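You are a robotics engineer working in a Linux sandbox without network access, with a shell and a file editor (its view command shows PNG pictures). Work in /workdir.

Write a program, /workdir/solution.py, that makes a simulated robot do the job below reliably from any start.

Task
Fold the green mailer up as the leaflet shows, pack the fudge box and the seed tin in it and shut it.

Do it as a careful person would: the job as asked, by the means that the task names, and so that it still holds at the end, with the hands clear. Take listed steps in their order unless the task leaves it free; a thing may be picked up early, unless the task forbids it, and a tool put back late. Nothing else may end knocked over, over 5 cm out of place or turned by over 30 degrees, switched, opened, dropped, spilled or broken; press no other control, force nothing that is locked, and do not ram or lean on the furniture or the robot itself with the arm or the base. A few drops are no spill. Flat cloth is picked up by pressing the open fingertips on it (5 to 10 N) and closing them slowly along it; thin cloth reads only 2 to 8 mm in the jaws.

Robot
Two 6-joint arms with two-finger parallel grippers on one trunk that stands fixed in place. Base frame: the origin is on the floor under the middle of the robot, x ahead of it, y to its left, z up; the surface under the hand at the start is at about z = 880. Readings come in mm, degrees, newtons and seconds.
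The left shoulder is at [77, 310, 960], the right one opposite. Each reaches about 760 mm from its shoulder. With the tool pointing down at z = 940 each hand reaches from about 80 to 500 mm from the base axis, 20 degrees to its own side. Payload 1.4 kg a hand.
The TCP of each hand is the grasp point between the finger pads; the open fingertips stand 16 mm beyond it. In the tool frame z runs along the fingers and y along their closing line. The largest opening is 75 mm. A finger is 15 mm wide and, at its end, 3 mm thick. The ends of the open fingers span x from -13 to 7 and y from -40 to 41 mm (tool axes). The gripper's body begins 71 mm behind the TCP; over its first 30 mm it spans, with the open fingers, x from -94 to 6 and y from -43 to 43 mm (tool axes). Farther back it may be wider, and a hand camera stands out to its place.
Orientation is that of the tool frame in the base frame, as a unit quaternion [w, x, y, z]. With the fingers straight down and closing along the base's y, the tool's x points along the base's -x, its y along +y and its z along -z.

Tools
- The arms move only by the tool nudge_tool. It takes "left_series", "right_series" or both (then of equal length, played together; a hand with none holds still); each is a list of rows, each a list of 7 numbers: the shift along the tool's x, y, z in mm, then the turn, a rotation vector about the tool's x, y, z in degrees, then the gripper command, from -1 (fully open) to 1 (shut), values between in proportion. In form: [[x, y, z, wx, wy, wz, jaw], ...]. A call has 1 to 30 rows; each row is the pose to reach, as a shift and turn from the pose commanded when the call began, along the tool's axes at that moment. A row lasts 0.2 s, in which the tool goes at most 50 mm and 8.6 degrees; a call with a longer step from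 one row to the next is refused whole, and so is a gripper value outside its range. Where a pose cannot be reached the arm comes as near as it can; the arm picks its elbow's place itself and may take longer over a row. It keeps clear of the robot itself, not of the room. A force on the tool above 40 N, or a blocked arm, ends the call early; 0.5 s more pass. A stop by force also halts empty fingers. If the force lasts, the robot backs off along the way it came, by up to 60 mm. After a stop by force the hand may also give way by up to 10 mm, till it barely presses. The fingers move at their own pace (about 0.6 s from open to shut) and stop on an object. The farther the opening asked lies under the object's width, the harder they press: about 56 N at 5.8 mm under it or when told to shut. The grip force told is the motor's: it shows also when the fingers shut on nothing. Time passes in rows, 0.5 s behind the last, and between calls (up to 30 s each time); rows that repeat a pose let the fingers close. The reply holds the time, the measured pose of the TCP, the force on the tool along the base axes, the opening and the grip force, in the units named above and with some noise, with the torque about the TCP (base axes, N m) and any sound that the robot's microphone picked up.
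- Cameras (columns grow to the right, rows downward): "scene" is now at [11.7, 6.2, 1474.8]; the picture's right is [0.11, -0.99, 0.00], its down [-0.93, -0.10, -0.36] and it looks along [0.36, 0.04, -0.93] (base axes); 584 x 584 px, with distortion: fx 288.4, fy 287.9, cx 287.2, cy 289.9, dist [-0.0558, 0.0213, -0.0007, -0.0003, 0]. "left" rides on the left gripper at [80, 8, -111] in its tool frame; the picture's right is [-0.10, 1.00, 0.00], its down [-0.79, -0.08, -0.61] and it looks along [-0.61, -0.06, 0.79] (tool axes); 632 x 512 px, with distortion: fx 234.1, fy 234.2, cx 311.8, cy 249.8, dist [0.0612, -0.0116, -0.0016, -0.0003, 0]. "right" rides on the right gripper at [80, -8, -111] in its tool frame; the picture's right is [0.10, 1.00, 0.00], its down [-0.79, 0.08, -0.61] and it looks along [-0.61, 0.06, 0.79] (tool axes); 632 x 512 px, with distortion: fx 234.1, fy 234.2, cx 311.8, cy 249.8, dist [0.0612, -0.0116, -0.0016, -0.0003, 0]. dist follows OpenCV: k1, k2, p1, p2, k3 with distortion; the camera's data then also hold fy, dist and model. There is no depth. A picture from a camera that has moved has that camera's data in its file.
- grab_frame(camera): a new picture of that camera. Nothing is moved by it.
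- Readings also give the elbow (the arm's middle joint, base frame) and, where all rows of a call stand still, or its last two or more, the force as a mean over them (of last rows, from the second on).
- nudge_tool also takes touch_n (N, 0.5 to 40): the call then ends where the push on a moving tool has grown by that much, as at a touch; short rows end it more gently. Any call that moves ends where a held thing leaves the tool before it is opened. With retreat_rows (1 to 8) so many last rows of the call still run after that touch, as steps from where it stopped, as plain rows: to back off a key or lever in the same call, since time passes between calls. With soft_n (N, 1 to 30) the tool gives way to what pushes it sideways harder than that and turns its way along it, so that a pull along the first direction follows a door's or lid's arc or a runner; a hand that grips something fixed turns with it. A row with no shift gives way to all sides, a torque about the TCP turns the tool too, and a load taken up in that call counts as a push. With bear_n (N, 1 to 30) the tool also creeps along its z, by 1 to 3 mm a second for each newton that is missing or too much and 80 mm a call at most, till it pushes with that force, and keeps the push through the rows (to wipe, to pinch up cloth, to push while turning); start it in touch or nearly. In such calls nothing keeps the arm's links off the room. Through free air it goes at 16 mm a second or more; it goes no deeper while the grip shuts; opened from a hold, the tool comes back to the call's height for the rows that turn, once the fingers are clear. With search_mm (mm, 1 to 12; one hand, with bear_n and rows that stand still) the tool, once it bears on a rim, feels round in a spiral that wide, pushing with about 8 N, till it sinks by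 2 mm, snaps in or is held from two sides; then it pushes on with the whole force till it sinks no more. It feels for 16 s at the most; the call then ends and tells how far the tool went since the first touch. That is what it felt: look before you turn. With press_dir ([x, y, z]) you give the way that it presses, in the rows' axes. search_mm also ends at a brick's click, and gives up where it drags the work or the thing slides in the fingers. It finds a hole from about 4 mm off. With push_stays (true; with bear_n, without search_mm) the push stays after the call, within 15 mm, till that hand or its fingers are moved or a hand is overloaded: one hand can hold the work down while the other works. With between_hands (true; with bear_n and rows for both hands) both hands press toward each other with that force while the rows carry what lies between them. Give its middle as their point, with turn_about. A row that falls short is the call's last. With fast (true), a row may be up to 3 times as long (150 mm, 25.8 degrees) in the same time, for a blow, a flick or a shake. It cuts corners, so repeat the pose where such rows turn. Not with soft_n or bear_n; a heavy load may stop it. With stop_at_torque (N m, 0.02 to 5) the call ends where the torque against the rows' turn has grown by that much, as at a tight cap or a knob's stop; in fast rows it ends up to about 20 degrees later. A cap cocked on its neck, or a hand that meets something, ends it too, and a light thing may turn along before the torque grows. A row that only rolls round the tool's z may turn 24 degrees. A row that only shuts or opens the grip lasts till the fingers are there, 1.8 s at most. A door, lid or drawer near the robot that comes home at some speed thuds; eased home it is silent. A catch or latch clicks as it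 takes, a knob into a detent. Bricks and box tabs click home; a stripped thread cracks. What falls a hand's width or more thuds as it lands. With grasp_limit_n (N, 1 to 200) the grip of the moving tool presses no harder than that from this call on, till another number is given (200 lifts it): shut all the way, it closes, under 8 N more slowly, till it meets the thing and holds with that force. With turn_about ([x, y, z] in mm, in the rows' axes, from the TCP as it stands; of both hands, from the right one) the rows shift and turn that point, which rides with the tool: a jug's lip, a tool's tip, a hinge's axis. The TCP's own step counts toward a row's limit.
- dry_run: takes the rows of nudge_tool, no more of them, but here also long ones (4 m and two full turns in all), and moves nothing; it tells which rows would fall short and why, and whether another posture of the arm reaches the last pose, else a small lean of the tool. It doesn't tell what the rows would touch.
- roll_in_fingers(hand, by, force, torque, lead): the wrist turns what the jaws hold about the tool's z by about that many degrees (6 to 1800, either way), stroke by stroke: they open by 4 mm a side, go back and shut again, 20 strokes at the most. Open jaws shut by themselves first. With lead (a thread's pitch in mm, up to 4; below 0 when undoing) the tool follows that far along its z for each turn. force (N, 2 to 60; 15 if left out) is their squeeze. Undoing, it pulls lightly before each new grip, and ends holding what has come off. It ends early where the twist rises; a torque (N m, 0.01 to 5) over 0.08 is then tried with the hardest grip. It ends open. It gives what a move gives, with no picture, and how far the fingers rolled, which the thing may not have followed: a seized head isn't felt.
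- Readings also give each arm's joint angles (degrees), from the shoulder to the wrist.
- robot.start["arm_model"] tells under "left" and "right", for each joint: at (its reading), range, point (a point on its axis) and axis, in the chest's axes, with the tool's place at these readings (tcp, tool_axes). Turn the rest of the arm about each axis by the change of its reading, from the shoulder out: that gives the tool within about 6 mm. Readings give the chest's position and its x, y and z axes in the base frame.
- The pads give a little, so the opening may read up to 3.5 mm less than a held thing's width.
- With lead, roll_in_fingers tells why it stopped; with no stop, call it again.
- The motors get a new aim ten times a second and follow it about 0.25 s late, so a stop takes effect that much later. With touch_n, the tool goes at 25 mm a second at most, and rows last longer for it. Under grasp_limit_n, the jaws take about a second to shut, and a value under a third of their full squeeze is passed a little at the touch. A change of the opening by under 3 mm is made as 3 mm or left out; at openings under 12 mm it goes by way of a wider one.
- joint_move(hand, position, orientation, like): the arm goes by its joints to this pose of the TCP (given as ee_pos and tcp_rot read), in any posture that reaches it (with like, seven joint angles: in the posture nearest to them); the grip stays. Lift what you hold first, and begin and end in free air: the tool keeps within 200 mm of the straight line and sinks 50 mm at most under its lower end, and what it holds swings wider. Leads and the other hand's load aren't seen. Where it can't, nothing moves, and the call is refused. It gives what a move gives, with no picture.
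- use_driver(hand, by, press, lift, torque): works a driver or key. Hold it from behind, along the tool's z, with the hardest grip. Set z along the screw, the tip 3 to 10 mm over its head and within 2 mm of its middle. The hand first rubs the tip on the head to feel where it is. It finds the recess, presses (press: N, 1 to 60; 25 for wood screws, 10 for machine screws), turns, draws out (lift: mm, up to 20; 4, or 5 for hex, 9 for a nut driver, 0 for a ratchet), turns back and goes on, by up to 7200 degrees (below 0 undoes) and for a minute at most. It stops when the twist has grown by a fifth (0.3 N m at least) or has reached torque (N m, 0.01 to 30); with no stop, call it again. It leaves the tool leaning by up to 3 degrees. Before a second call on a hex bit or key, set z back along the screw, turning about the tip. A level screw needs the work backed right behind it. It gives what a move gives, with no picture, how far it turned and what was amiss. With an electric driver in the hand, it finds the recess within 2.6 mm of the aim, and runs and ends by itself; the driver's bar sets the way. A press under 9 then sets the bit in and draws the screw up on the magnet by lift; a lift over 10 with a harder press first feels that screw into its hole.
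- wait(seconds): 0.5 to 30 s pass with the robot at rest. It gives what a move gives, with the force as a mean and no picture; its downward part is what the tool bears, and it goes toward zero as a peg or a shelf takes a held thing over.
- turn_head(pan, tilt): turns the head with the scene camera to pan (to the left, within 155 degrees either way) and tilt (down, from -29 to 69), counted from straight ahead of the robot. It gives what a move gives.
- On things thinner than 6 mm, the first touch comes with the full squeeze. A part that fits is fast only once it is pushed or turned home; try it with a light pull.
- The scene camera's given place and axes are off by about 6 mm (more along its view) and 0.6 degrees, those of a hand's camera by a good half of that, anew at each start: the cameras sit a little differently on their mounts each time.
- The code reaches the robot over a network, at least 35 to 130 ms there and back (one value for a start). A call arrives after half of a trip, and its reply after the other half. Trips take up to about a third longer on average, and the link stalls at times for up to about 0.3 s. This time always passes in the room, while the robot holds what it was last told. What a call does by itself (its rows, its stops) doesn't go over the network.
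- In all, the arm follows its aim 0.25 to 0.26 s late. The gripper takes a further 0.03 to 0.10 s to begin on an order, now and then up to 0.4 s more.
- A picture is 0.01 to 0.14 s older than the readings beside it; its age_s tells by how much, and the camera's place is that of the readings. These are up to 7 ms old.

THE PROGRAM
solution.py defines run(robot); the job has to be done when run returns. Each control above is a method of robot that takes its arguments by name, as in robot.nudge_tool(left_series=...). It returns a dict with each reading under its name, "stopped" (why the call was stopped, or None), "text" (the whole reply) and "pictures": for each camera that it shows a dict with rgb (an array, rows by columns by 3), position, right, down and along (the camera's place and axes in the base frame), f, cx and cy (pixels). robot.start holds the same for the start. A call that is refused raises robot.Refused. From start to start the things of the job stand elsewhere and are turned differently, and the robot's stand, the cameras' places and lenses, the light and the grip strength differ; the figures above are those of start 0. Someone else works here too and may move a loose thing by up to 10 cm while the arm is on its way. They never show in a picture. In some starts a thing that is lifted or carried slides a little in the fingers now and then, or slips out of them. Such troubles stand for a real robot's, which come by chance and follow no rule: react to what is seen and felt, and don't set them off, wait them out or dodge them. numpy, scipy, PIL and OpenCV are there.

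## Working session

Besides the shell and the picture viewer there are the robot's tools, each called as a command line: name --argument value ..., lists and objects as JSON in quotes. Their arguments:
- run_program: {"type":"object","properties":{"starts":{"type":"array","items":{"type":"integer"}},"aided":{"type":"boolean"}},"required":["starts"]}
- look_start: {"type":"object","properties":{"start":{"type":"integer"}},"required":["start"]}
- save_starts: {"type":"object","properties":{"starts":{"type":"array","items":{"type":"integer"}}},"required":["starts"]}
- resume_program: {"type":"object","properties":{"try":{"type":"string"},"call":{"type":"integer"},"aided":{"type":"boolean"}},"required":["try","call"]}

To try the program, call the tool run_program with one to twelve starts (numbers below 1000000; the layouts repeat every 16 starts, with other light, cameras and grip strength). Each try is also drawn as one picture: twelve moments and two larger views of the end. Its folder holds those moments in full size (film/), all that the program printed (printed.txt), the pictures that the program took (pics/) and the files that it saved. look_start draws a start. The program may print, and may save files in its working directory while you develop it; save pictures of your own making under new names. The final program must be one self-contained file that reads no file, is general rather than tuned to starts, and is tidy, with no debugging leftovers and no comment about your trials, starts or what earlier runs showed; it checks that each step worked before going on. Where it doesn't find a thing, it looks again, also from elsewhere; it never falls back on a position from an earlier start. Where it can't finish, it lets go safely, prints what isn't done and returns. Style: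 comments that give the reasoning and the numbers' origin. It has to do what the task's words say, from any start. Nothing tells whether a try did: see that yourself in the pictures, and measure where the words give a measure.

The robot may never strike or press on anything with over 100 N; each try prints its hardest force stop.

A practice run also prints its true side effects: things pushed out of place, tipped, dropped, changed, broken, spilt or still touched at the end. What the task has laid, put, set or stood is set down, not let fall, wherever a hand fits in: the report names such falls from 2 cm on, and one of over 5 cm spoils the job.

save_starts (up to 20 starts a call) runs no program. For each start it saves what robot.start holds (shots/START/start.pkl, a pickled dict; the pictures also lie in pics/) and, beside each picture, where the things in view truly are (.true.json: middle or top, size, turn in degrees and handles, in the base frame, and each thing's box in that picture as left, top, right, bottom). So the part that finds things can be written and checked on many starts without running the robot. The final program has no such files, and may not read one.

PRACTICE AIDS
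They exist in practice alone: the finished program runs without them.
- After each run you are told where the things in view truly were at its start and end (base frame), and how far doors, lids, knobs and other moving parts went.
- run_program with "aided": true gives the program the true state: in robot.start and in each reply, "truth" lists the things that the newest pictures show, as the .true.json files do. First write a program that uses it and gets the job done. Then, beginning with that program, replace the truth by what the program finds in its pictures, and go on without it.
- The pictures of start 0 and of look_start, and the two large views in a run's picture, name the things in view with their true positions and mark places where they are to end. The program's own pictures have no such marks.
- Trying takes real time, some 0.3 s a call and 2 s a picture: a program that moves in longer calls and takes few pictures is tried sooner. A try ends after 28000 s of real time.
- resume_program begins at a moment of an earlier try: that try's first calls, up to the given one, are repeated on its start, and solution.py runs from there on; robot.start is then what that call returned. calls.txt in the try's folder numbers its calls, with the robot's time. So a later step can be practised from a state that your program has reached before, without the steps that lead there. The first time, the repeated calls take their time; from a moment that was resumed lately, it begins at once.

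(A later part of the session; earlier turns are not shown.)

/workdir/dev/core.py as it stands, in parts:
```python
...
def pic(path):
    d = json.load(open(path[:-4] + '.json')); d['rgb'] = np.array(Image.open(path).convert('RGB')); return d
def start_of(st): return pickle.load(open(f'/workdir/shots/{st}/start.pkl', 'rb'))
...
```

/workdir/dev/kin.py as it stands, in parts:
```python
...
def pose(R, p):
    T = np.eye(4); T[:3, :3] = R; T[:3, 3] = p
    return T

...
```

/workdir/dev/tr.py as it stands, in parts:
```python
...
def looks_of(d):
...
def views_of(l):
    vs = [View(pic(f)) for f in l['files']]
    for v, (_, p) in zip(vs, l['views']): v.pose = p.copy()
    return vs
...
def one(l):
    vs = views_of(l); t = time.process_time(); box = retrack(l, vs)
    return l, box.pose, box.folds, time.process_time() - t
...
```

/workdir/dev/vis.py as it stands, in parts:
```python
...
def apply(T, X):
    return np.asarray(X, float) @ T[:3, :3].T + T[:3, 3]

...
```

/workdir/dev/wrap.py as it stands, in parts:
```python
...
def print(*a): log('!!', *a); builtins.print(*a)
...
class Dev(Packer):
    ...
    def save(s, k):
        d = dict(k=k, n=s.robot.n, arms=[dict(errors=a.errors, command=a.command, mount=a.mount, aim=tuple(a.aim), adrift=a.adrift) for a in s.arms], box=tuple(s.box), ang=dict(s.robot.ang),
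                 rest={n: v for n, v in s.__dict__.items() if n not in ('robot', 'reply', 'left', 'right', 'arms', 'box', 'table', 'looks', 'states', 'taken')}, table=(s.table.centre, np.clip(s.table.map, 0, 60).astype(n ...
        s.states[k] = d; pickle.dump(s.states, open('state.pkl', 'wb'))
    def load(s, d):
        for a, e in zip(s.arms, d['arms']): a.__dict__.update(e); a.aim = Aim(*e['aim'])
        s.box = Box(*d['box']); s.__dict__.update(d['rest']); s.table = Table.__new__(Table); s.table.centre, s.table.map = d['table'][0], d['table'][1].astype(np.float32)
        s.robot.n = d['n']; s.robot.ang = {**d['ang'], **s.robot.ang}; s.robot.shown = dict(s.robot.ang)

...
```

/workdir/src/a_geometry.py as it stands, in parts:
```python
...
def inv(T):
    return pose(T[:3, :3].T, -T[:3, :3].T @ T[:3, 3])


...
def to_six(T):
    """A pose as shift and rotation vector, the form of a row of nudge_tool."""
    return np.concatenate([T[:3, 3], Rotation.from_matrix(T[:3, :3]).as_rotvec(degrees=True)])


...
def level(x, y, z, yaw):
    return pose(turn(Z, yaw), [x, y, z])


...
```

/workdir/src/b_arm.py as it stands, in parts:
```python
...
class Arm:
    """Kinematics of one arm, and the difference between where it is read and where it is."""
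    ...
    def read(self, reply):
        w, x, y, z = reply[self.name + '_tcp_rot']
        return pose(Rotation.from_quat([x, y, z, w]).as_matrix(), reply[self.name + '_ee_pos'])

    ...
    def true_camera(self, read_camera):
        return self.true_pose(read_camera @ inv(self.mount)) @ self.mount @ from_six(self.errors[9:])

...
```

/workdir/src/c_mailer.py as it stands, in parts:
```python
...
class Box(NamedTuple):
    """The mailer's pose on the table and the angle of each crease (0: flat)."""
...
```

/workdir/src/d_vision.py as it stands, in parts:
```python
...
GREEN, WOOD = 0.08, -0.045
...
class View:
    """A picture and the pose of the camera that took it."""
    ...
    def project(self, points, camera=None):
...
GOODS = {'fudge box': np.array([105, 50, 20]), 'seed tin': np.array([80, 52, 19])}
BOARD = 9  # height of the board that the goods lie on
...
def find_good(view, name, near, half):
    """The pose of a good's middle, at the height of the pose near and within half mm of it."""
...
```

```bash
cd /workdir; dev/sm 066 150 | grep -v '^== [0-9] .*@' | head -150
```

```text
#### 066_start16
   moved[-1.9  0.5  1.2] err[ 0.1 -1.2 -0.2] TILT=7/0 FR=88/88 BA=8/7 LFE=-29/-28 RFE=-26/-28
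   moved[ 3.4  0.6 -0.8] err[-0.3 -0.7 -0.1] TILT=0/0 BA=28/28 LI=0/0 LW=14/13
   moved[ -2.1 -16.9   5.3] err[0.6 0.3 0.1] BA=68/68 LI=2/0 LW=14/14
   moved[ 1.1 -0.4  0.1] err[ 0.1 -0.8 -0.4] LFE=88/93 LBE=84/85
   moved[-1.5 -1.3  0. ] err[0.4 0.5 0.2] RFE=88/86 RBE=87/86
   moved[-3.9  0.2 -0.9] err[-0.2  0.   0.6] FR=88/88 BA=86/88 RWT=86/81 RIW=100/99
   moved[-5.3  0.6  0.3] err[ 0.7 -1.4  0.3] FR=90/89 BA=88/89 LWT=85/81 LIW=101/98
   moved[ 0.4 -0.5  0.2] err[ 0.3 -1.2  0.3]
   moved[0.2 0.2 0.1] err[ 0.  -1.4  0.4]
   moved[-5.3  5.1 -1.4] err[-0.2 -0.3  0.4] LI=25/24 FL=69/66 LIW=104/98 RWT=90/81 RW=102/104
== 10 shut the lid @303 t=446
   moved[ 2.9 -3.2 -0.8] err[ 1.   0.  -0.3] LI=89/91 FL=88/89 LFE=79/90 LBE=79/90 LIW=106/98 RWT=88/81
== 11 end @322 t=480
#### 066_start17
   moved[-5.5 -2.4  0.9] err[-0.2  0.1  0.2] TILT=7/0 FR=85/85 BA=7/7 LFE=-10/-12 RFE=-12/-12
   moved[ 2.7  1.5 -0.3] err[-0.5  0.8 -0.5] TILT=0/0 BA=29/28 LI=-1/0 LW=12/13
   moved[ -2.3 -13.7   4.4] err[-0.1  0.9 -0.1] BA=68/28 LI=2/1 LW=14/13
   moved[ 0.9 -0.2 -0.1] err[ 0.  -0.  -0.1] LFE=90/93 LBE=84/84
   moved[-1.5  0.5  1.3] err[0.4 1.1 0.3] RFE=91/85 RBE=91/87
!! lock the right side: stopped in row 2 (right hand): the force on the tool passed its limit at 40 N (the readings are from after the stop)
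   >> stopped in row 2 (right hand): the force on the tool passed its limit at 40 N (the readings are from after the stop)
   moved[-5.1  5.9 -1.3] err[-0.3  0.9 -0.2] FR=88/88 BA=86/87 RWT=85/81 RIW=101/98
   moved[-7.9  3.9 -1.7] err[0.1 0.9 0.3] FR=89/89 BA=87/89 LWT=83/80 LIW=103/99
   moved[-1.3 -0.3  0.1] err[-0.7  0.7  0.2]
!! pack the fudge box: the fudge box does not lie still
   moved[-0.1  0.5 -0. ] err[-0.8  1.2  0.2] RWT=87/82
!! pack the fudge box: the fudge box does not lie still
   moved[ 0.1 -0.2  0. ] err[-0.8  1.   0.3] LIW=104/99 RWT=87/82
FAILED RuntimeError: no more goes ['step:1716', 'step:923', 'counted:1714']
#### 066_start18
   moved[-11.5  -2.    0.3] err[-0.4 -0.3 -0.2] TILT=7/0 FR=86/87 BA=8/7 LFE=-22/-23 RFE=-21/-21
   moved[ 3.2  1.5 -0.4] err[-1.8 -0.1 -0.3] TILT=0/0 BA=29/28 LI=-1/0 LW=14/13
   moved[ -1.8 -14.3   4.8] err[-1.5  0.4 -0.4] BA=68/68 LI=1/0 LW=15/14
   moved[ 1.3  0.4 -0.2] err[-0.4  0.  -0.5] LFE=87/93 LBE=85/87
   moved[-2.9  0.2  0.6] err[-1.1  1.  -0.3] LFE=88/93 RFE=86/85 RBE=89/87
   moved[-5.4  2.1 -0.8] err[-0.8 -0.1  0.1] FR=88/88 BA=86/88 RWT=85/80 RIW=101/99
   moved[-0.9  0.4 -0.2] err[ 0.1  0.4 -0.2] FR=89/89 BA=88/89 LFE=91/90 LWT=86/80 LIW=101/99
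   moved[-0.3  0.   0.3] err[-0.7  0.5 -0.1] LWT=86/80
   moved[0.7 0.5 0.1] err[-0.7  0.4 -0.1] LWT=86/80
   moved[-7.5  5.4 -1.4] err[-0.2  1.4  0.1] LI=22/20 FL=66/66 RWT=89/81 RW=101/104
== 10 shut the lid @306 t=440
   moved[ 1.6 -1.9 -1.6] err[-0.5  1.2 -0.5] LI=89/91 FL=88/89 LFE=79/90 LBE=79/90 LWT=87/80 RWT=87/81
== 11 end @325 t=471
#### 066_start19
!! raise the front wall: the finger has slipped off the edge
   moved[ 0.2 -0.4  0.3] err[1.  0.4 0.3] TILT=0/0 FR=-0/-0 BA=1/0 LFE=-0/0 RFE=0/-0
!! raise the front wall: the finger has slipped off the edge
   moved[1.6 1.9 0.2] err[1.2 1.4 0.3] TILT=0/0 FR=-0/-0 BA=1/0 LFE=-0/0 RFE=0/-0
!! raise the front wall: the finger has slipped off the edge
   moved[-0.7  0.4  0.3] err[1.2 0.4 0.4] TILT=0/0 FR=0/-0 BA=1/0 LFE=1/1 RFE=0/0
FAILED RuntimeError: no more goes ['step:1716', 'step:923', 'counted:1714']
#### 066_start20
!! raise the front wall: the finger has slipped off the edge
   moved[7.4 4.9 1.5] err[ 2.6 -0.1 -0.3] TILT=0/0 FR=7/0 BA=3/4 LFE=2/-0 RFE=3/-0
!! raise the front wall: the finger has slipped off the edge
   moved[5.2 6.6 0.7] err[ 2.6 -1.1 -0.8] TILT=11/0 FR=3/1 BA=12/11 LFE=0/0 RFE=1/-0
!! raise the front wall: the finger has slipped off the edge
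   moved[-2.6  4.7 -2.1] err[ 3.  -1.5 -0. ] TILT=11/0 FR=2/1 BA=12/11 LFE=0/-0 RFE=1/-0
FAILED RuntimeError: no more goes ['step:1716', 'step:923', 'counted:1714']
#### 066_start22
   moved[ 8.  -0.9 -1. ] err[-1.1 -0.7 -0.2] TILT=6/0 FR=88/87 BA=7/6 LFE=-23/-22 RFE=-22/-23
   moved[ 2.3  1.1 -0.3] err[-1.4  0.1 -0.2] TILT=0/0 BA=28/28 LI=-0/0 LW=13/13
   moved[ -3.3 -13.4   4.3] err[-0.8 -0.1  0.2] BA=69/69 LI=2/1 LW=14/14
   moved[-0.2 -0.6  0.1] err[-1.6 -0.2  0.5] LFE=87/91 LBE=86/86
   moved[-2.7 -0.1  0.3] err[-1.6  0.7  0.6] RFE=89/85 RBE=89/86
   moved[-1.5  0.9 -0.5] err[-0.5  0.8  0.3] FR=88/88 BA=74/74 RFE=85/85 RBE=87/86 RWT=-0/-0 RIW=4/1
   moved[-3.9  1.6 -0.7] err[-0.5  0.6  0.2] FR=89/88 BA=87/87 RWT=84/80 RIW=102/99
   moved[-5.5 -0.7  0.2] err[-0.5  0.3  0.2] FR=89/89 BA=87/89 LWT=85/80 LIW=101/99
   moved[-2.3 -1.2 -0.1] err[-1.1  0.2  0.2] LWT=85/80
!! pack the fudge box: the fudge box does not lie still
   moved[ 1.2  0.5 -0.1] err[0.1 0.7 0.2] RIW=104/98
!! pack the fudge box: the fudge box does not lie still
   moved[ 0.1  0.1 -0. ] err[0.2 0.8 0.2] RWT=86/81 RIW=104/98
FAILED RuntimeError: no more goes ['step:1716', 'step:923', 'counted:1714']
#### 066_start23
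   moved[-0.9  4.3  2.5] err[-1.2 -1.2 -0.3] TILT=4/0 FR=83/83 BA=4/5 LFE=-8/-8 RFE=-8/-8
   moved[ 1.8  0.1 -0. ] err[-0.5 -1.   0.1] TILT=0/0 BA=29/28 LI=-1/0 LW=13/14
!! raise the back wall: the left hand cannot reach
   moved[ 0.2  1.2 -0. ] err[-0.8 -1.6  0.1] BA=27/27 LI=-1/-0 LW=13/14
!! raise the back wall: the left hand cannot reach
   moved[1.6 0.6 0.1] err[-0.7 -1.6  0.2] BA=27/27 LI=-1/-0 LW=13/14
!! raise the back wall: the left hand cannot reach
   moved[1.8 0.9 0.3] err[-0.1 -1.3  0.5] BA=27/27 LI=-0/-0 LW=13/14
FAILED RuntimeError: no more goes ['step:1716', 'step:923', 'counted:1714']
#### 066_start26
   moved[ 8.  -3.2 -0.5] err[-1.1 -1.  -0.1] TILT=6/0 FR=88/88 BA=7/7 LFE=-21/-22 RFE=-24/-25
   moved[ 2.3 -0.4 -0.4] err[-1.5 -0.7  0.4] TILT=0/0 BA=29/28 LI=-0/0 LW=13/13
   moved[ -1.6 -15.6   4.9] err[-0.5 -0.7  0.2] BA=67/68 LI=2/0 LW=14/14
   moved[-1.  -1.   0.5] err[-0.7 -0.  -0.2] LFE=89/93 LBE=85/86
   moved[-1.5 -0.7  0.5] err[-0.7 -0.2 -0. ] RFE=86/86 RBE=87/88
   moved[-5.3  0.5 -0.8] err[-1.4 -0.7 -0. ] FR=89/89 BA=86/87 RWT=85/80 RIW=101/99
   moved[-2.5 -2.3  0.1] err[-1.5 -1.3  0.1] FR=89/89 BA=87/89 LWT=86/80 LIW=100/99
   moved[-1.2  0.4  0.1] err[-1.8 -1.1  0.1] LWT=86/80
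   moved[-0.8 -0.  -0. ] err[-1.8 -1.4  0.2] LWT=86/80
   moved[-7.9  4.2 -1.2] err[-1.3  1.  -0.1] LI=22/21 FL=65/65 RWT=89/81 RW=100/104
== 10 shut the lid @302 t=442
   moved[ 2.7 -2.8 -2.9] err[ 0.7 -0.9 -0.1] LI=89/91 FL=88/89 LFE=78/90 LBE=79/90 LWT=86/81 LIW=104/99
== 11 end @321 t=475
#### 066_start27
   moved[ 9.7 -1.6 -0.6] err[-0.7 -0.5 -0.3] TILT=6/0 FR=87/87 BA=7/6 LFE=-18/-18 RFE=-19/-21
   moved[ 3.1  2.7 -0.5] err[-1.3  0.6 -0.3] TILT=0/0 BA=29/28 LI=-1/0 LW=13/14
   moved[ -3.  -12.5   4.2] err[-0.5  0.7 -0.2] BA=69/69 LI=1/1 LW=14/14
   moved[ 0.9 -0.8  0.3] err[-0.3  1.   0.3] LFE=89/93 LBE=84/85
   moved[-2.2 -2.1  0.8] err[-0.7  1.6  0.2] RFE=86/85 RBE=88/88
   moved[-4.5  2.1 -0.6] err[-1.   0.6 -0.3] FR=88/88 BA=86/88 RWT=85/81 RIW=101/98
   moved[-1.9  2.4  0.2] err[0.1 1.4 0.2] FR=89/89 BA=88/89 LFE=92/90 LWT=85/80 LIW=101/99
   moved[0.6 0.8 0.2] err[-0.3  1.4  0.2]
   moved[ 0.9 -0.3  0.5] err[-0.1  0.3  0.2]
   moved[-0.7  0.1  0.4] err[-0.4  0.8  0.2]
FAILED RuntimeError: no more goes ['step:1716', 'step:923', 'counted:1714']
#### 066_start29
   moved[0.4 3.5 1.9] err[-0.4 -0.7 -0. ] TILT=8/0 FR=88/88 BA=8/8 LFE=-27/-28 RFE=-28/-28
   moved[ 0.8 -0.6 -0.2] err[-0.9 -0.6  0.3] TILT=0/0 BA=29/28 LI=-1/0 LW=13/13
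   moved[ -2.7 -17.    5.4] err[-0.7 -0.  -0.4] BA=67/28 LI=2/0 LW=15/13
   moved[-0.6 -1.4 -0.1] err[-0.9 -0.7 -0.5] LFE=87/93 LBE=85/86
   moved[-4.2 -2.4  0.5] err[-1.2  0.3 -0.4] LFE=88/93 RFE=86/85 RBE=88/86
   moved[-5.2 -0.4 -1. ] err[-1.1  0.5 -0.6] FR=89/89 BA=85/87 RWT=84/80 RIW=102/99
   moved[-6.1  2.9 -0.4] err[-0.1  0.9 -0.4] FR=89/89 BA=88/89 LWT=84/80 LIW=103/99
   moved[-1.4  0.4  0.1] err[-0.9  0.9 -0.4]
   moved[-0.2  1.2  0.1] err[-0.7  0.9 -0.5]
   moved[-7.6  5.9 -2.2] err[0.7 0.5 0.1] LI=25/22 FL=73/66 LIW=105/99 RW=102/104
== 10 shut the lid @305 t=432
   >> stopped in row 3 (left hand): the held thing left the tool
   moved[ 1.6 -0.  -3.3] err[-0.6  2.5 -0. ] LI=89/91 FL=87/89 LFE=79/90 LIW=107/99
== 11 end @327 t=468
#### 066_start30
   moved[-0.6  2.2 -3.7] err[-0.9 -1.9 -0.2] TILT=7/0 FR=84/84 BA=7/7 LFE=-12/-12 RFE=-13/-12
   moved[ 2.8  2.4 -0.5] err[-1.   2.2 -0.4] TILT=0/0 BA=29/28 LI=-1/0 LW=13/14
   moved[ -3.4 -14.    4.8] err[-1.4  1.   0.3] BA=68/69 LI=1/0 LW=14/14
   moved[-0.   0.1  0. ] err[-0.2  0.1 -0.3] LFE=89/93 LBE=86/87
   moved[-2.  -1.5  0.3] err[-0.9  0.8  0.2] RFE=86/86 RBE=87/86
   moved[-5.6  0.6 -0.8] err[-1.6  0.5  0.1] FR=88/88 BA=86/87 RWT=85/80 RIW=101/99
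   moved[ 0.9 -1.4  0.2] err[-0.1  1.6  0.2] FR=89/89 BA=87/89 LWT=85/80 LIW=101/99
   moved[-1.1 -3.3 -0.4] err[0.1 1.4 0.2]
   moved[-1.2  0.1 -0.4] err[-0.3  0.5 -0.3] LWT=86/80
!! pack the fudge box: the fudge box is not to be seen
   moved[ 0.7 -0.3 -0.1] err[ 0.4  0.2 -0.4] RWT=87/81
FAILED RuntimeError: no more goes ['step:1716', 'step:923', 'counted:1714']
#### 066_start31
   moved[3.1 7.9 3.5] err[-0.4  0.5  0.5] TILT=7/0 FR=82/82 BA=7/7 LFE=-7/-7 RFE=-7/-7
   moved[ 3.6  3.8 -1.1] err[-1.2  1.7  0.3] TILT=0/0 BA=29/28 LI=-1/0 LW=13/14
   moved[ -1.8 -10.    3.5] err[-1.   1.1 -0.1] BA=69/69 LI=1/1 LW=14/14
   moved[ 0.6  0.6 -0.2] err[-0.7  0.9  0.3] LFE=87/92 LBE=86/88
   moved[-1.3 -1.1  0.8] err[-0.4  1.7  0.8] RFE=89/85 RBE=88/86
   moved[-5.7  1.6 -0.7] err[-1.6  1.2  0.1] FR=88/88 BA=86/88 RWT=85/81 RIW=101/99
   moved[-2.1  0.   0.2] err[-1.1  0.   0.2] FR=89/89 BA=87/89 LWT=84/80 LIW=102/99
   moved[-0.2  1.4  0.2] err[-1.9  0.2  0.2]
   moved[0.1 0.2 0.2] err[-1.4  0.3  0. ]
!! pack the fudge box: the fudge box is not to be seen
```

View /workdir/runs/066_start16/film.png

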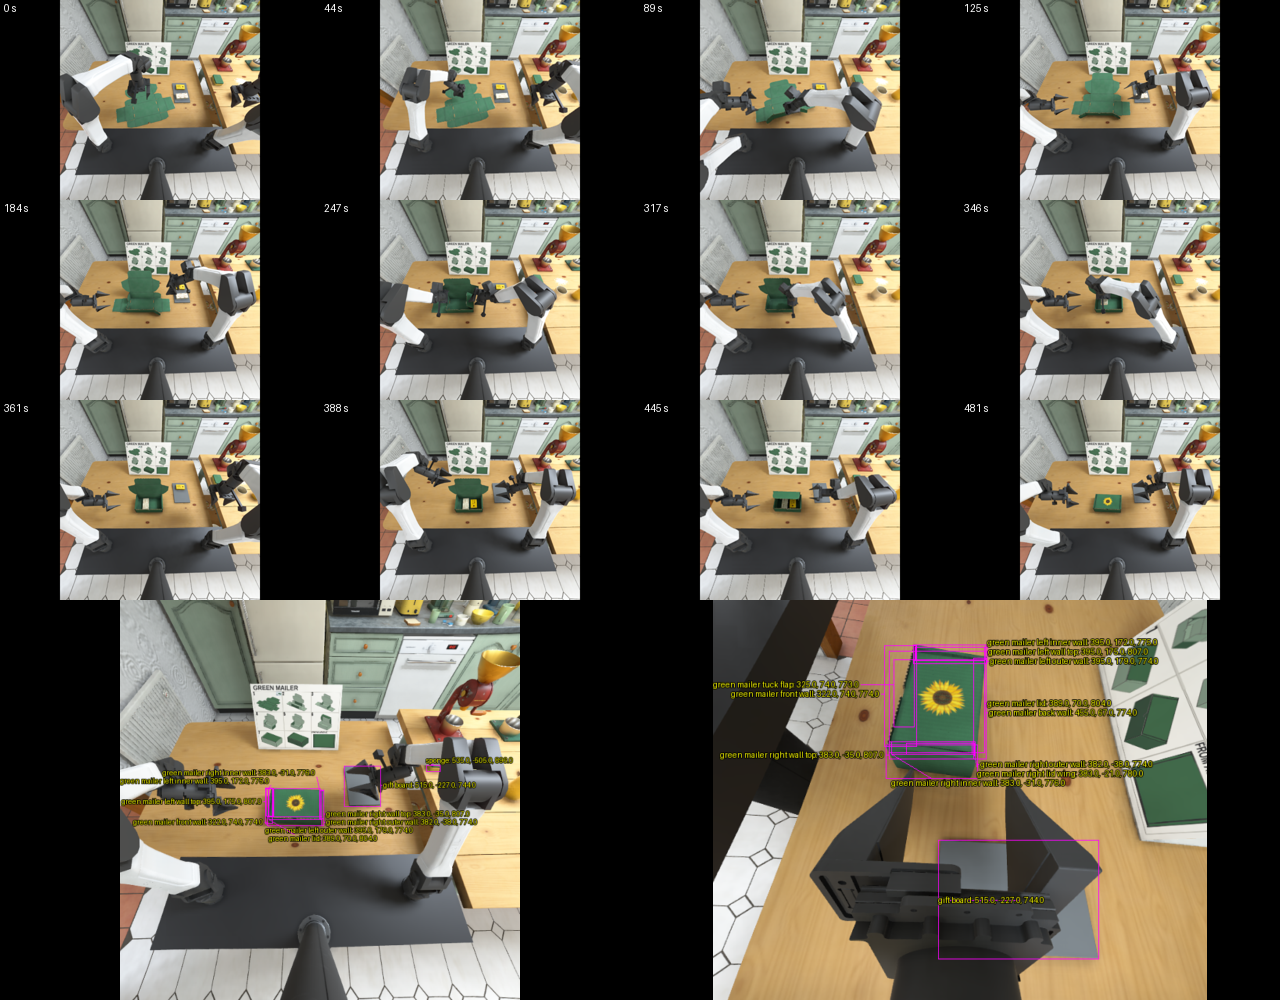

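```bash
cd /workdir/dev; export OMP_NUM_THREADS=1 OPENBLAS_NUM_THREADS=1; cat > p1.py <<'EOF'
exec(open('core.py').read())
import sys
tiles=[]
for st in (16,17,18,22,26,27,29,30,31):
    d=f'/workdir/runs/066_start{st}'; L=pickle.load(open(d+'/looks.pkl','rb')); S=pickle.load(open(d+'/state.pkl','rb'))
    n0=S[7]['n']; n1=S[9]['n'] if 9 in S else 999
    ls=[l for l in L if l['where']=='step' and n0<l['n']<=n1]
    l=ls[0] if 9 not in S else ls[-1]
    (n,cam),P=l['views'][0]
    f=glob.glob(f'{d}/pics/{n:03d}_scene.png')[0]; v=View(pic(f)); v.pose=P; box=Box(*l['out'])
    c=v.project(box.pose[:3,3]).astype(int)
    crop=lambda im: cv2.resize(im[c[1]-45:c[1]+35,c[0]-50:c[0]+50],None,fx=4,fy=4,interpolation=cv2.INTER_NEAREST)
    m=np.zeros_like(v.rgb); m[...,2]=v.goods['fudge box']*255; m[...,0]=v.goods['seed tin']*255; m[...,1]=(v.green>GREEN)*90
    tiles.append(np.vstack([crop(v.rgb),crop(m)]).astype(np.uint8))
    t=l['things']['fudge box']; pc=v.project(np.array(t['centre'])+[0,0,10]).astype(int)
    print(st,l['n'],apply(inv(box.pose),t['centre']), v.rgb[pc[1]-3:pc[1]+4,pc[0]-3:pc[0]+4].reshape(-1,3).mean(0), np.median(v.rgb[v.green<WOOD],0))
tiles+= [tiles[0]*0]*(-len(tiles)%5)
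Image.fromarray(np.vstack([np.hstack(tiles[i:i+5]) for i in range(0,len(tiles),5)])).save('/tmp/v.png')
EOF
python3 p1.py
```

```text
Traceback (most recent call last):
  File "/workdir/dev/p1.py", line 10, in <module>
    f=glob.glob(f'{d}/pics/{n:03d}_scene.png')[0]; v=View(pic(f)); v.pose=P; box=Box(*l['out'])
      ~~~~~~~~~~~~~~~~~~~~~~~~~~~~~~~~~~~~~~~~^^^
IndexError: list index out of range
```

View /tmp/v.png

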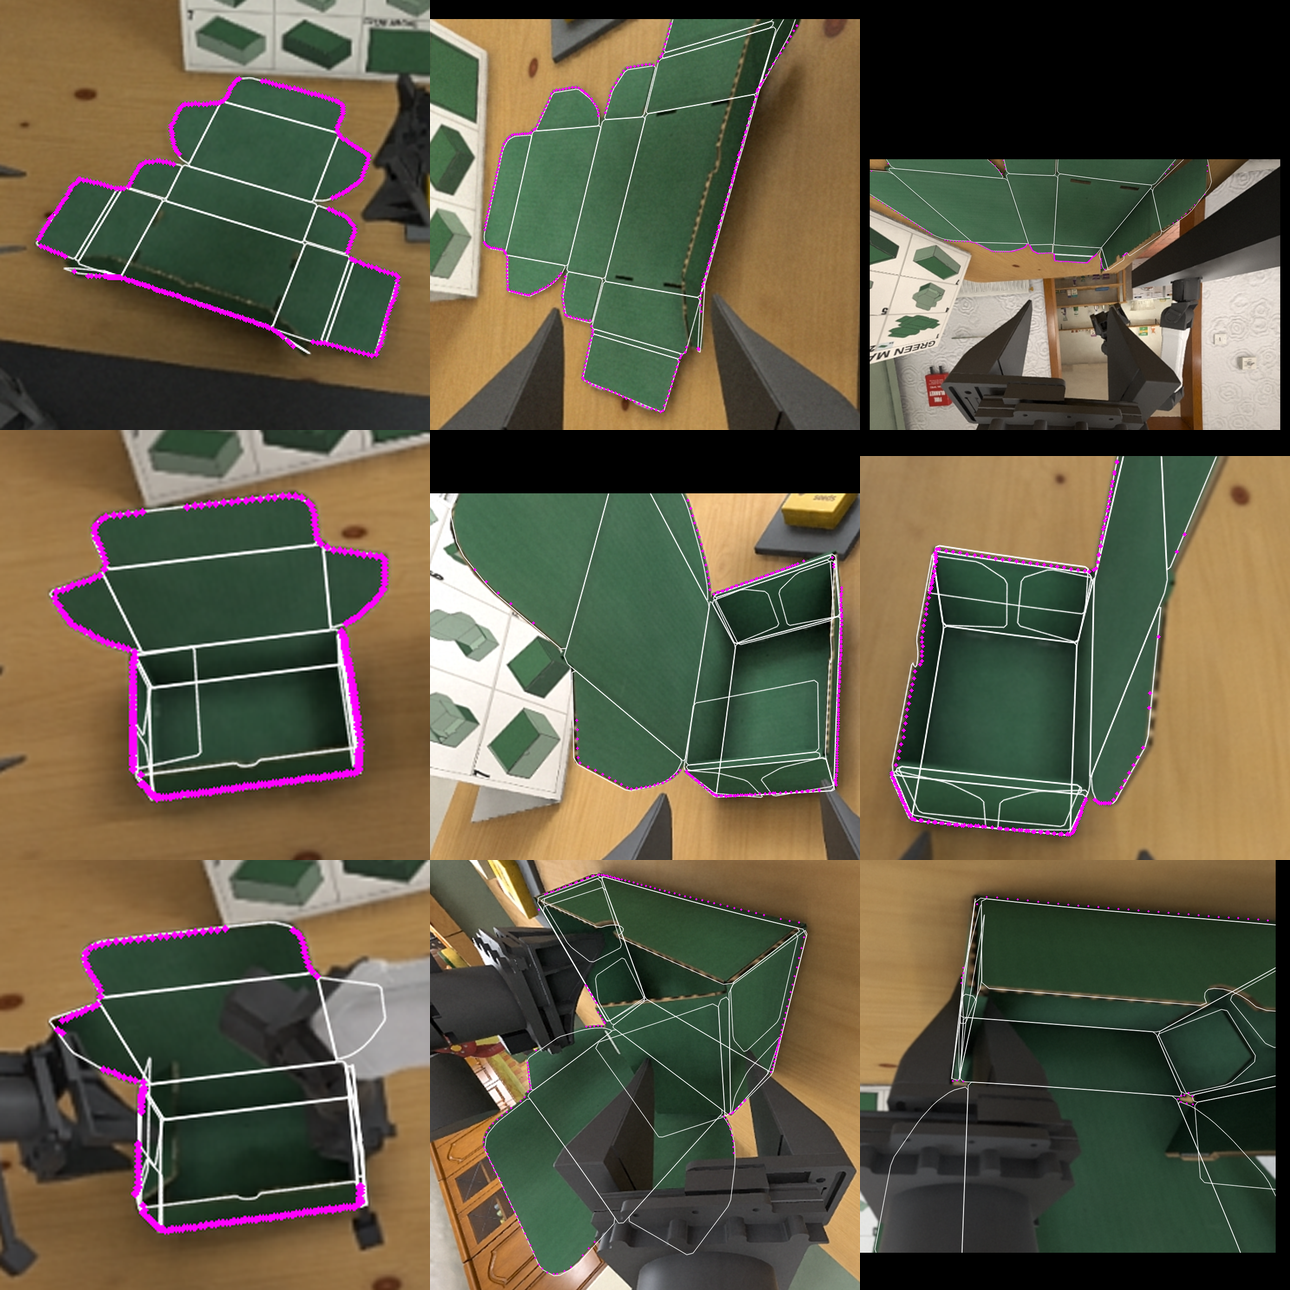

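```bash
cd /workdir/dev; sed -n 1,28p tr.py; ls ../runs/066_start16/pics | head -12;  ls ../runs/066_start16/pics | wc -l; ls ../runs/066_start16/pics | tail -5; df -h /workdir | tail -1
```

```text
"""tr.py [-a] run dirs... : replay the recorded looks through the present tracker"""
exec(open('core.py').read())
import sys
from multiprocessing import Pool
SHORT = {n: 'TILT' if n == 'base' else ''.join(w[0] for w in n.split()).upper() if ' ' in n else n[:2].upper() for n in PANELS}
def looks_of(d):
    d = '/workdir/runs/' + d
    L = pickle.load(open(d + '/looks.pkl', 'rb'))
    calls = [int(l.split()[0]) for l in open(d + '/calls.txt') if 'grab_frame' in l]
    files = sorted(f for f in glob.glob(d + '/pics/*.png') if not os.path.basename(f).startswith('000'))
    m = dict(zip(calls[::-1], files[::-1]))
    for l in L:
        l['files'] = [m[tag[0]] for tag, _ in l['views']]; l['dir'] = os.path.basename(d)
        assert all(tag[1] in f for (tag, _), f in zip(l['views'], l['files'])), (l['views'][0][0], l['files'])
    return L
def views_of(l):
    vs = [View(pic(f)) for f in l['files']]
    for v, (_, p) in zip(vs, l['views']): v.pose = p.copy()
    return vs
def true_box(l): return Box(level(*l['M']['centre'][:2], l['pose'][2, 3], l['M']['yaw']), {**l['truth'], 'base': l['M'].get('tilt', 0) if l['truth'].get('back', 0) < 40 else 0})
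def report(l, box):
    e = to_six(inv(true_box(l).pose) @ box.pose)[[0, 1, 5]]
    bad = {k: (box.folds.get(k, 0), l['truth'].get(k, 0)) for k in PANELS if k != 'base' and abs(box.folds.get(k, 0) - l['truth'].get(k, 0)) > 11}
    return (np.abs(e) > [4, 4, 2]).any() or bad, f'{e} ' + ' '.join(f'{SHORT[k]}={a:.0f}/{b:.0f}' for k, (a, b) in bad.items())
def one(l):
    vs = views_of(l); t = time.process_time(); box = retrack(l, vs)
    return l, box.pose, box.folds, time.process_time() - t
def retrack(l, vs):
000_left.json
000_left.png
000_right.json
000_right.png
000_scene.json
000_scene.png
006_scene.json
006_scene.png
008_left.json
008_left.png
010_left.json
010_left.png
256
344_scene.png
345_left.json
345_left.png
346_right.json
346_right.png
/dev/vda        252G  2.7G   79G   4% /
```

```bash
cd /workdir/dev; export OMP_NUM_THREADS=1 OPENBLAS_NUM_THREADS=1; cat > p1.py <<'EOF'
import sys; sys.argv=sys.argv[:1]
exec(open('tr.py').read().split("def one(")[0])
tiles=[]
for st in (16,17,18,22,26,27,29,30,31):
    d=f'/workdir/runs/066_start{st}'; L=looks_of(f'066_start{st}'); S=pickle.load(open(d+'/state.pkl','rb'))
    n0=S[7]['n']; n1=S[9]['n'] if 9 in S else 999
    ls=[l for l in L if l['where']=='step' and n0<l['n']<=n1]
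    l=ls[0] if 9 not in S else ls[-1]
    v=views_of(l)[0]; box=Box(*l['out'])
    c=v.project(box.pose[:3,3]).astype(int)
    crop=lambda im: cv2.resize(im[c[1]-45:c[1]+35,c[0]-50:c[0]+50],None,fx=4,fy=4,interpolation=cv2.INTER_NEAREST)
    m=np.zeros_like(v.rgb); m[...,2]=v.goods['fudge box']*255; m[...,0]=v.goods['seed tin']*255; m[...,1]=(v.green>GREEN)*90
    tiles.append(np.vstack([crop(v.rgb),crop(m)]).astype(np.uint8))
    t=l['things']['fudge box']; pc=v.project(np.array(t['centre'])+[0,0,10]).astype(int)
    print(st,l['n'],apply(inv(box.pose),t['centre']), v.rgb[pc[1]-3:pc[1]+4,pc[0]-3:pc[0]+4].reshape(-1,3).mean(0), np.median(v.rgb[v.green<WOOD],0), apply(inv(box.pose),l['things']['seed tin']['centre']))
tiles+= [tiles[0]*0]*(-len(tiles)%5)
Image.fromarray(np.vstack([np.hstack(tiles[i:i+5]) for i in range(0,len(tiles),5)])).save('/tmp/v.png')
EOF
python3 p1.py
```

```text
16 260 [-31.    5.6  12.5] [208.7 205.9 181. ] [177. 142.  89.] [37.   6.2 11.5]
17 239 [-30.3   1.3  14. ] [180.6 174.6 147.9] [166. 124.  81.] [288.2  21.1  19. ]
18 263 [-32.3   4.6  12.8] [135.6 128.9 104.7] [129.  97.  57.] [37.7  5.7 11.8]
22 277 [-30.9  -2.1  12.9] [195.7 181.9 142.9] [189. 137.  84.] [376.1   9.2  17.9]
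26 259 [-31.2   1.5  12.8] [171.5 166.7 138.2] [157. 122.  72.] [39.8  2.3 11.8]
27 239 [-31.6  11.7  12.9] [156.5 153.2 123. ] [159. 122.  71.] [316.7 101.5  17.9]
29 262 [-33.3  -2.1  13.1] [183.1 177.9 150. ] [161. 125.  78.] [38.7  1.4 12.1]
30 236 [-30.1  -1.3  14. ] [154.1 150.8 119.9] [160. 125.  74.] [415.4 157.3  19. ]
31 240 [-33.    6.9  13.4] [154.6 152.4 131.3] [153. 121.  76.] [247.4 141.   18.4]
```

View /tmp/v.png

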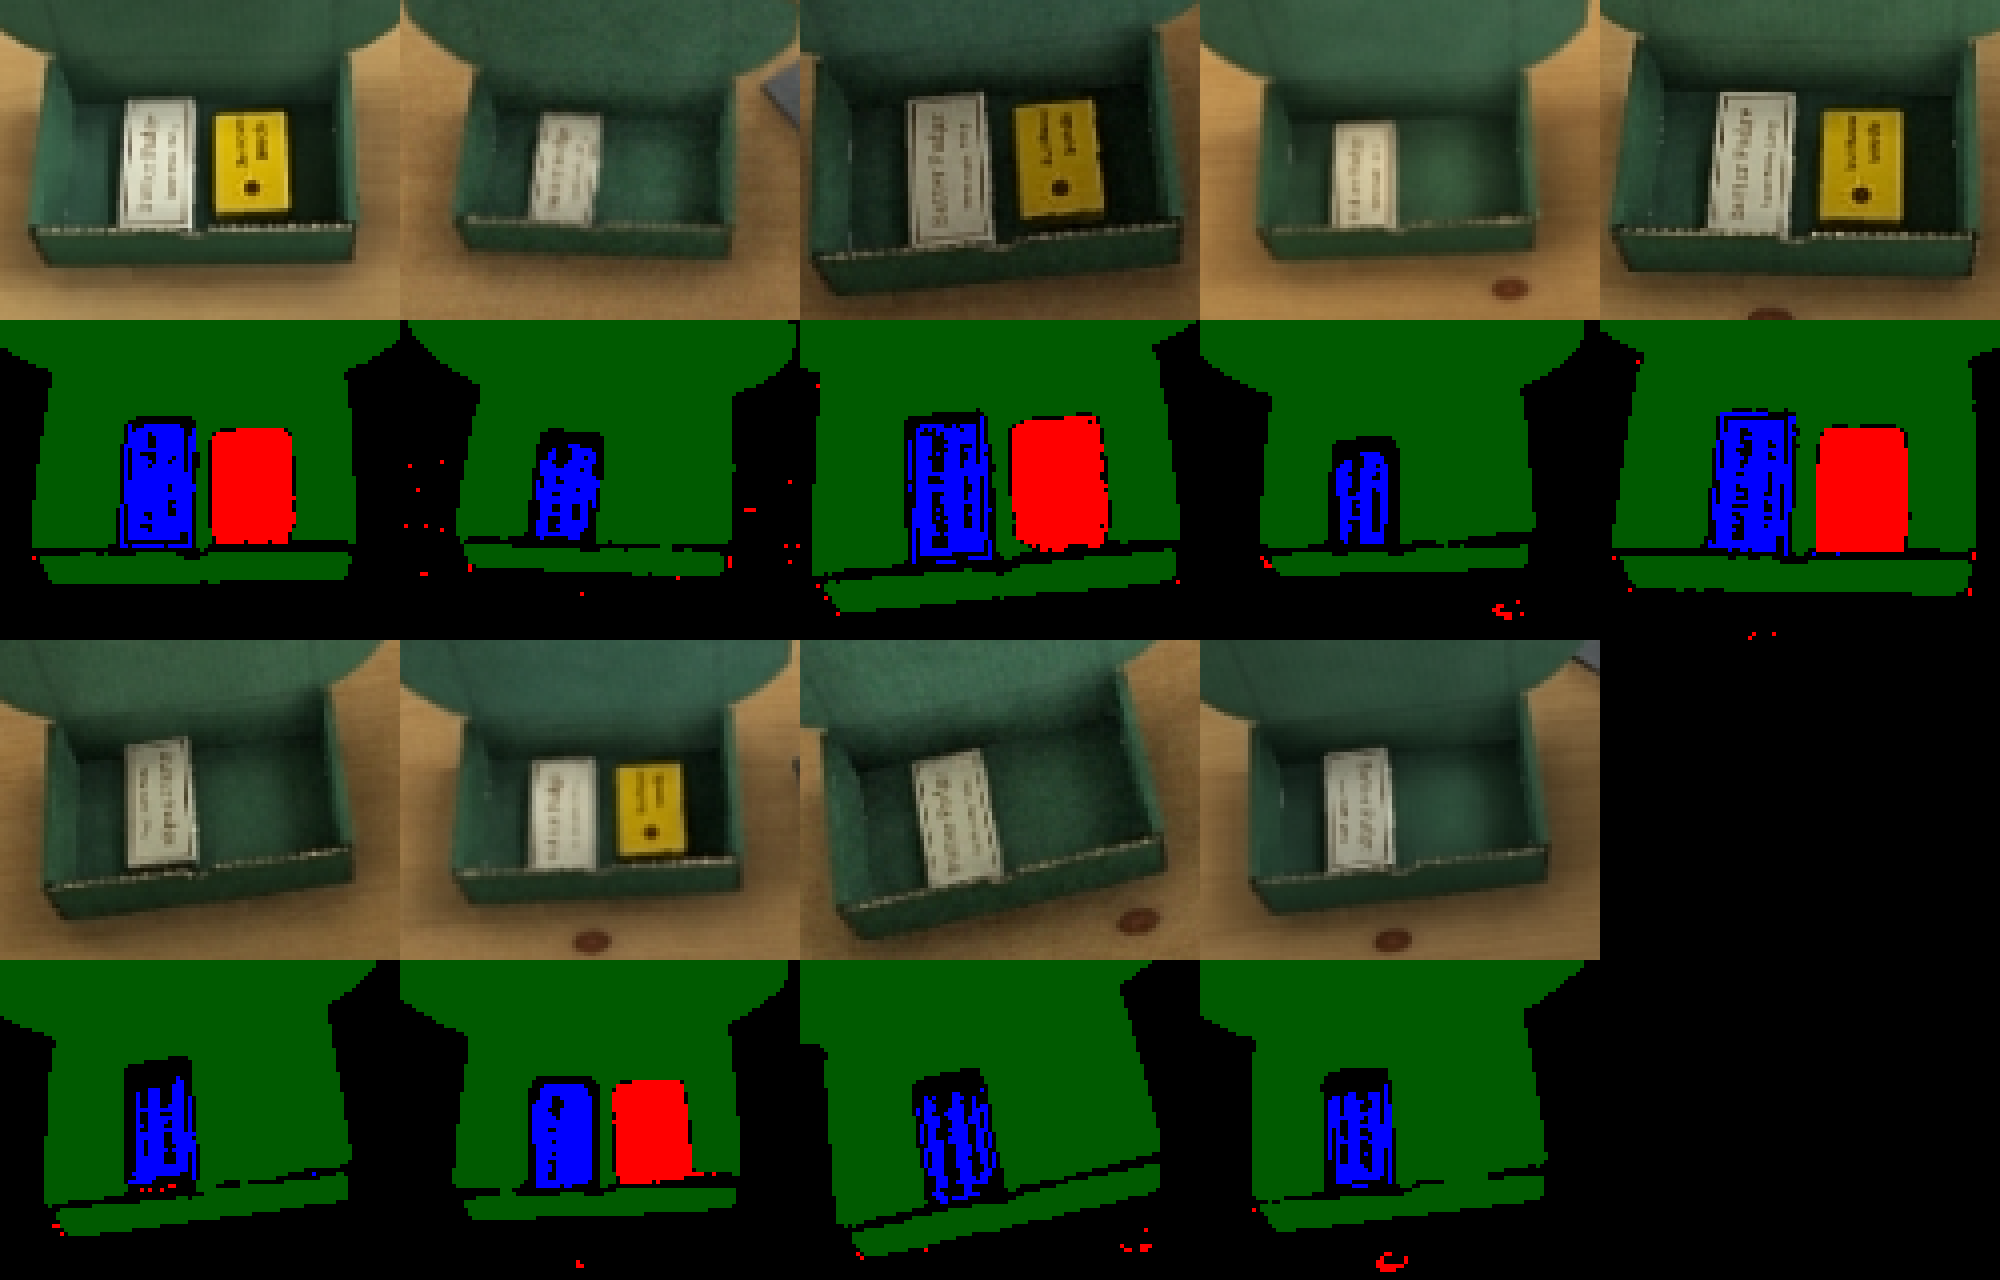

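```bash
cd /workdir/dev; export OMP_NUM_THREADS=1 OPENBLAS_NUM_THREADS=1; cat > p2.py <<'EOF'
import sys; sys.argv=sys.argv[:1]
exec(open('tr.py').read().split("def one(")[0])
def files_of(d):
    calls = [int(l.split()[0]) for l in open(d + '/calls.txt') if 'grab_frame' in l]
    files = sorted(f for f in glob.glob(d + '/pics/*.png') if not os.path.basename(f).startswith('000'))
    return dict(zip(calls[::-1], files[::-1]))
tiles=[]; cases=[]
for st in (16,17,18,22,26,27,29,30,31):
    d=f'/workdir/runs/066_start{st}'; L=looks_of(f'066_start{st}'); S=pickle.load(open(d+'/state.pkl','rb')); F=files_of(d)
    looked={tag[0] for l in L for tag,_ in l['views']}
    for k,name in ((7,'fudge box'),(8,'seed tin')):
        if k not in S: continue
        n0=S[k]['n']; lp=[l for l in L if l['where']=='pack' and l['n']>n0][0]
        ns=[n for n in sorted(F) if n0<=n<lp['n'] and n not in looked and 'scene' not in F[n]]
        f=F[ns[-1]]; hand='left' if 'left' in f else 'right'; a=Arm(hand,start_of(st%16)); a.__dict__.update({k_:v for k_,v in S[k]['arms'][hand=='right'].items() if k_!='aim'})
        v=View(pic(f)); v.pose=a.true_camera(v.pose); t=[l for l in L if l['n']<=n0][-1]['things'][name]
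        T=level(*t['centre'][:2],S[k]['box'][0][2,3]+BOARD+GOODS[name][2]/2,t['yaw']); g=find_good(v,name,T@level(3,3,0,2),120)
        e=to_six(inv(T)@g); e[5]=(e[5]+90)%180-90; toward=np.sign(apply(inv(T),v.pose[:3,3])[0])
        print(st,name,hand,len(ns),'err toward cam',(e[[0,1,5]]*[toward,toward,1]), 'cam',apply(inv(T),v.pose[:3,3]))
        cases.append((st,name,f,v.pose,T,lp,a.errors,a.mount,hand))
        c=v.project(T[:3,3]).astype(int); im=np.pad(v.rgb,((100,100),(100,100),(0,0))); m=np.pad(np.repeat(v.goods[name][...,None]*255.,3,2),((100,100),(100,100),(0,0)))
        cr=lambda im: cv2.resize(im[c[1]+30:c[1]+170,c[0]+30:c[0]+170],None,fx=2,fy=2)
        tiles.append(np.vstack([cr(im),cr(m)]).astype(np.uint8))
pickle.dump(cases,open('pcases.pkl','wb'))
tiles+= [tiles[0]*0]*(-len(tiles)%7)
Image.fromarray(np.vstack([np.hstack(tiles[i:i+7]) for i in range(0,len(tiles),7)])).save('/tmp/v.png')
EOF
python3 p2.py; for s in 27 22; do ./lg ../runs/066_start$s 160 | awk '/^== 7/{p=1} p{print}' | head -22; done
```

```text
== 7 pack the fudge box from call 219 t=329
[221 336] travel:844<park r[435 -119 224] d[1 0 0] F[1 2 0] w74.5
[223 338] travel:844<pack r[405 174 92] d[-1 0 -1] F[-2 -7 1] w74.5
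[225 340] pack:1462<counted r[381 179 15] d[0 1 -2] F[1 -2 1] w74.5
[226 343] pack:1464<counted r[380 179 14] d[0 1 -1] F[0 1 1] w48.6
[227 345] pack:1468<counted r[380 178 45] d[0 2 3] F[0 -3 -3] w48.6
[228 349] travel:844<pack r[-33 5 107] d[-1 1 -1] F[7 -4 -2] w48.6
   look 231 pack moved[-1.  -0.8 -0.2] err[-0.9  0.6 -0. ] LBE=82/90 RFE=83/90 RBE=83/90 RIW=103/98 7s
[232 351] set_down:1442<pack r[-33 6 10] d[-1 0 -3] F[4 -4 6] w48.6
[233 353] set_down:1443<pack r[-34 6 8] d[0 0 -1] F[1 0 1] w62.6
[234 354] set_down:1444<pack r[-34 -3 76] d[0 0 4] F[0 0 -3] w62.6
[235 355] travel:844<watch l[-191 -39 170] d[0 0 0] F[2 -1 1] w74.9
[236 359] travel:844<watch r[199 29 173] d[0 1 2] F[-1 -3 1] w74.5
   look 239 step moved[0.6 0.8 0.2] err[-0.3  1.4  0.2] LBE=81/90 RFE=83/90 RBE=83/90 5s
[241 363] travel:844<park r[436 -118 224] d[1 -1 0] F[-1 -1 -3] w74.5
[243 366] travel:844<park l[-425 -85 214] d[2 -1 0] F[1 -2 -2] w74.9
[244 367] travel:844<park r[436 -118 225] d[1 -1 -1] F[0 0 -2] w74.5
[246 368] travel:844<park l[-425 -85 214] d[2 -1 0] F[1 -1 -1] w74.9
[247 370] travel:844<park r[436 -118 225] d[1 -1 -1] F[0 0 0] w74.5
[249 371] travel:844<park l[-425 -85 214] d[2 -1 0] F[0 -1 -1] w74.9
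[250 372] travel:844<park r[436 -118 225] d[1 -1 -1] F[0 0 -1] w74.5
[251 374] find:1417<pack
== 7 pack the fudge box from call 257 t=362
[259 368] travel:844<park r[440 -114 223] d[0 -2 1] F[0 2 0] w74.7
[261 370] travel:844<pack r[339 110 91] d[1 0 0] F[1 -2 -1] w74.7
[263 372] pack:1462<counted r[366 108 14] d[-1 0 -1] F[0 0 1] w74.7
[264 374] pack:1464<counted r[365 109 13] d[0 0 0] F[1 1 1] w48.9
[265 376] pack:1468<counted r[365 107 45] d[0 1 3] F[-1 0 -3] w48.9
[266 379] travel:844<pack r[-33 4 107] d[-1 2 0] F[4 -5 -1] w48.9
   look 269 pack moved[1.7 1.1 0.1] err[1.2 1.4 0.3] LFE=82/90 LBE=82/90 LWT=86/80 RFE=84/90 RBE=84/90 RIW=104/98 5s
[270 382] set_down:1442<pack r[-32 5 8] d[-2 1 -1] F[-1 0 1] w48.9
[271 383] set_down:1443<pack r[-33 5 8] d[-1 1 -1] F[-1 0 1] w63.0
[272 384] set_down:1444<pack r[-33 -3 77] d[-1 0 2] F[1 1 -3] w63.0
[273 385] travel:844<watch l[-191 -37 168] d[0 0 1] F[3 -1 0] w75.0
[274 389] travel:844<watch r[200 28 175] d[0 1 0] F[0 0 1] w75.0
   look 277 step moved[-2.3 -1.2 -0.1] err[-1.1  0.2  0.2] LFE=82/90 LBE=81/90 LWT=85/80 RFE=83/90 RBE=83/90 6s
[279 392] travel:844<park r[440 -115 224] d[0 -1 0] F[-2 0 -1] w75.0
[281 395] travel:844<park l[-419 -81 213] d[0 -1 1] F[0 0 -1] w75.0
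[282 396] travel:844<park r[440 -115 224] d[0 -1 0] F[0 1 0] w75.0
[284 400] travel:844<pack r[-26 -30 91] d[-1 2 0] F[5 -4 -1] w75.0
[286 404] travel:844<park r[442 -116 224] d[-2 0 0] F[1 3 2] w75.0
[288 408] travel:844<pack r[-25 -35 92] d[0 1 -1] F[4 -3 0] w75.0
[290 412] travel:844<park r[442 -116 223] d[-1 0 0] F[-1 -2 -2] w75.0
[292 415] travel:844<pack r[-26 -26 92] d[-1 1 0] F[2 -1 1] w75.0Traceback (most recent call last):
  File "/workdir/dev/p2.py", line 15, in <module>
    f=F[ns[-1]]; hand='left' if 'left' in f else 'right'; a=Arm(hand,start_of(st%16)); a.__dict__.update({k_:v for k_,v in S[k]['arms'][hand=='right'].items() if k_!='aim'})
        ~~^^^^
IndexError: list index out of range
```

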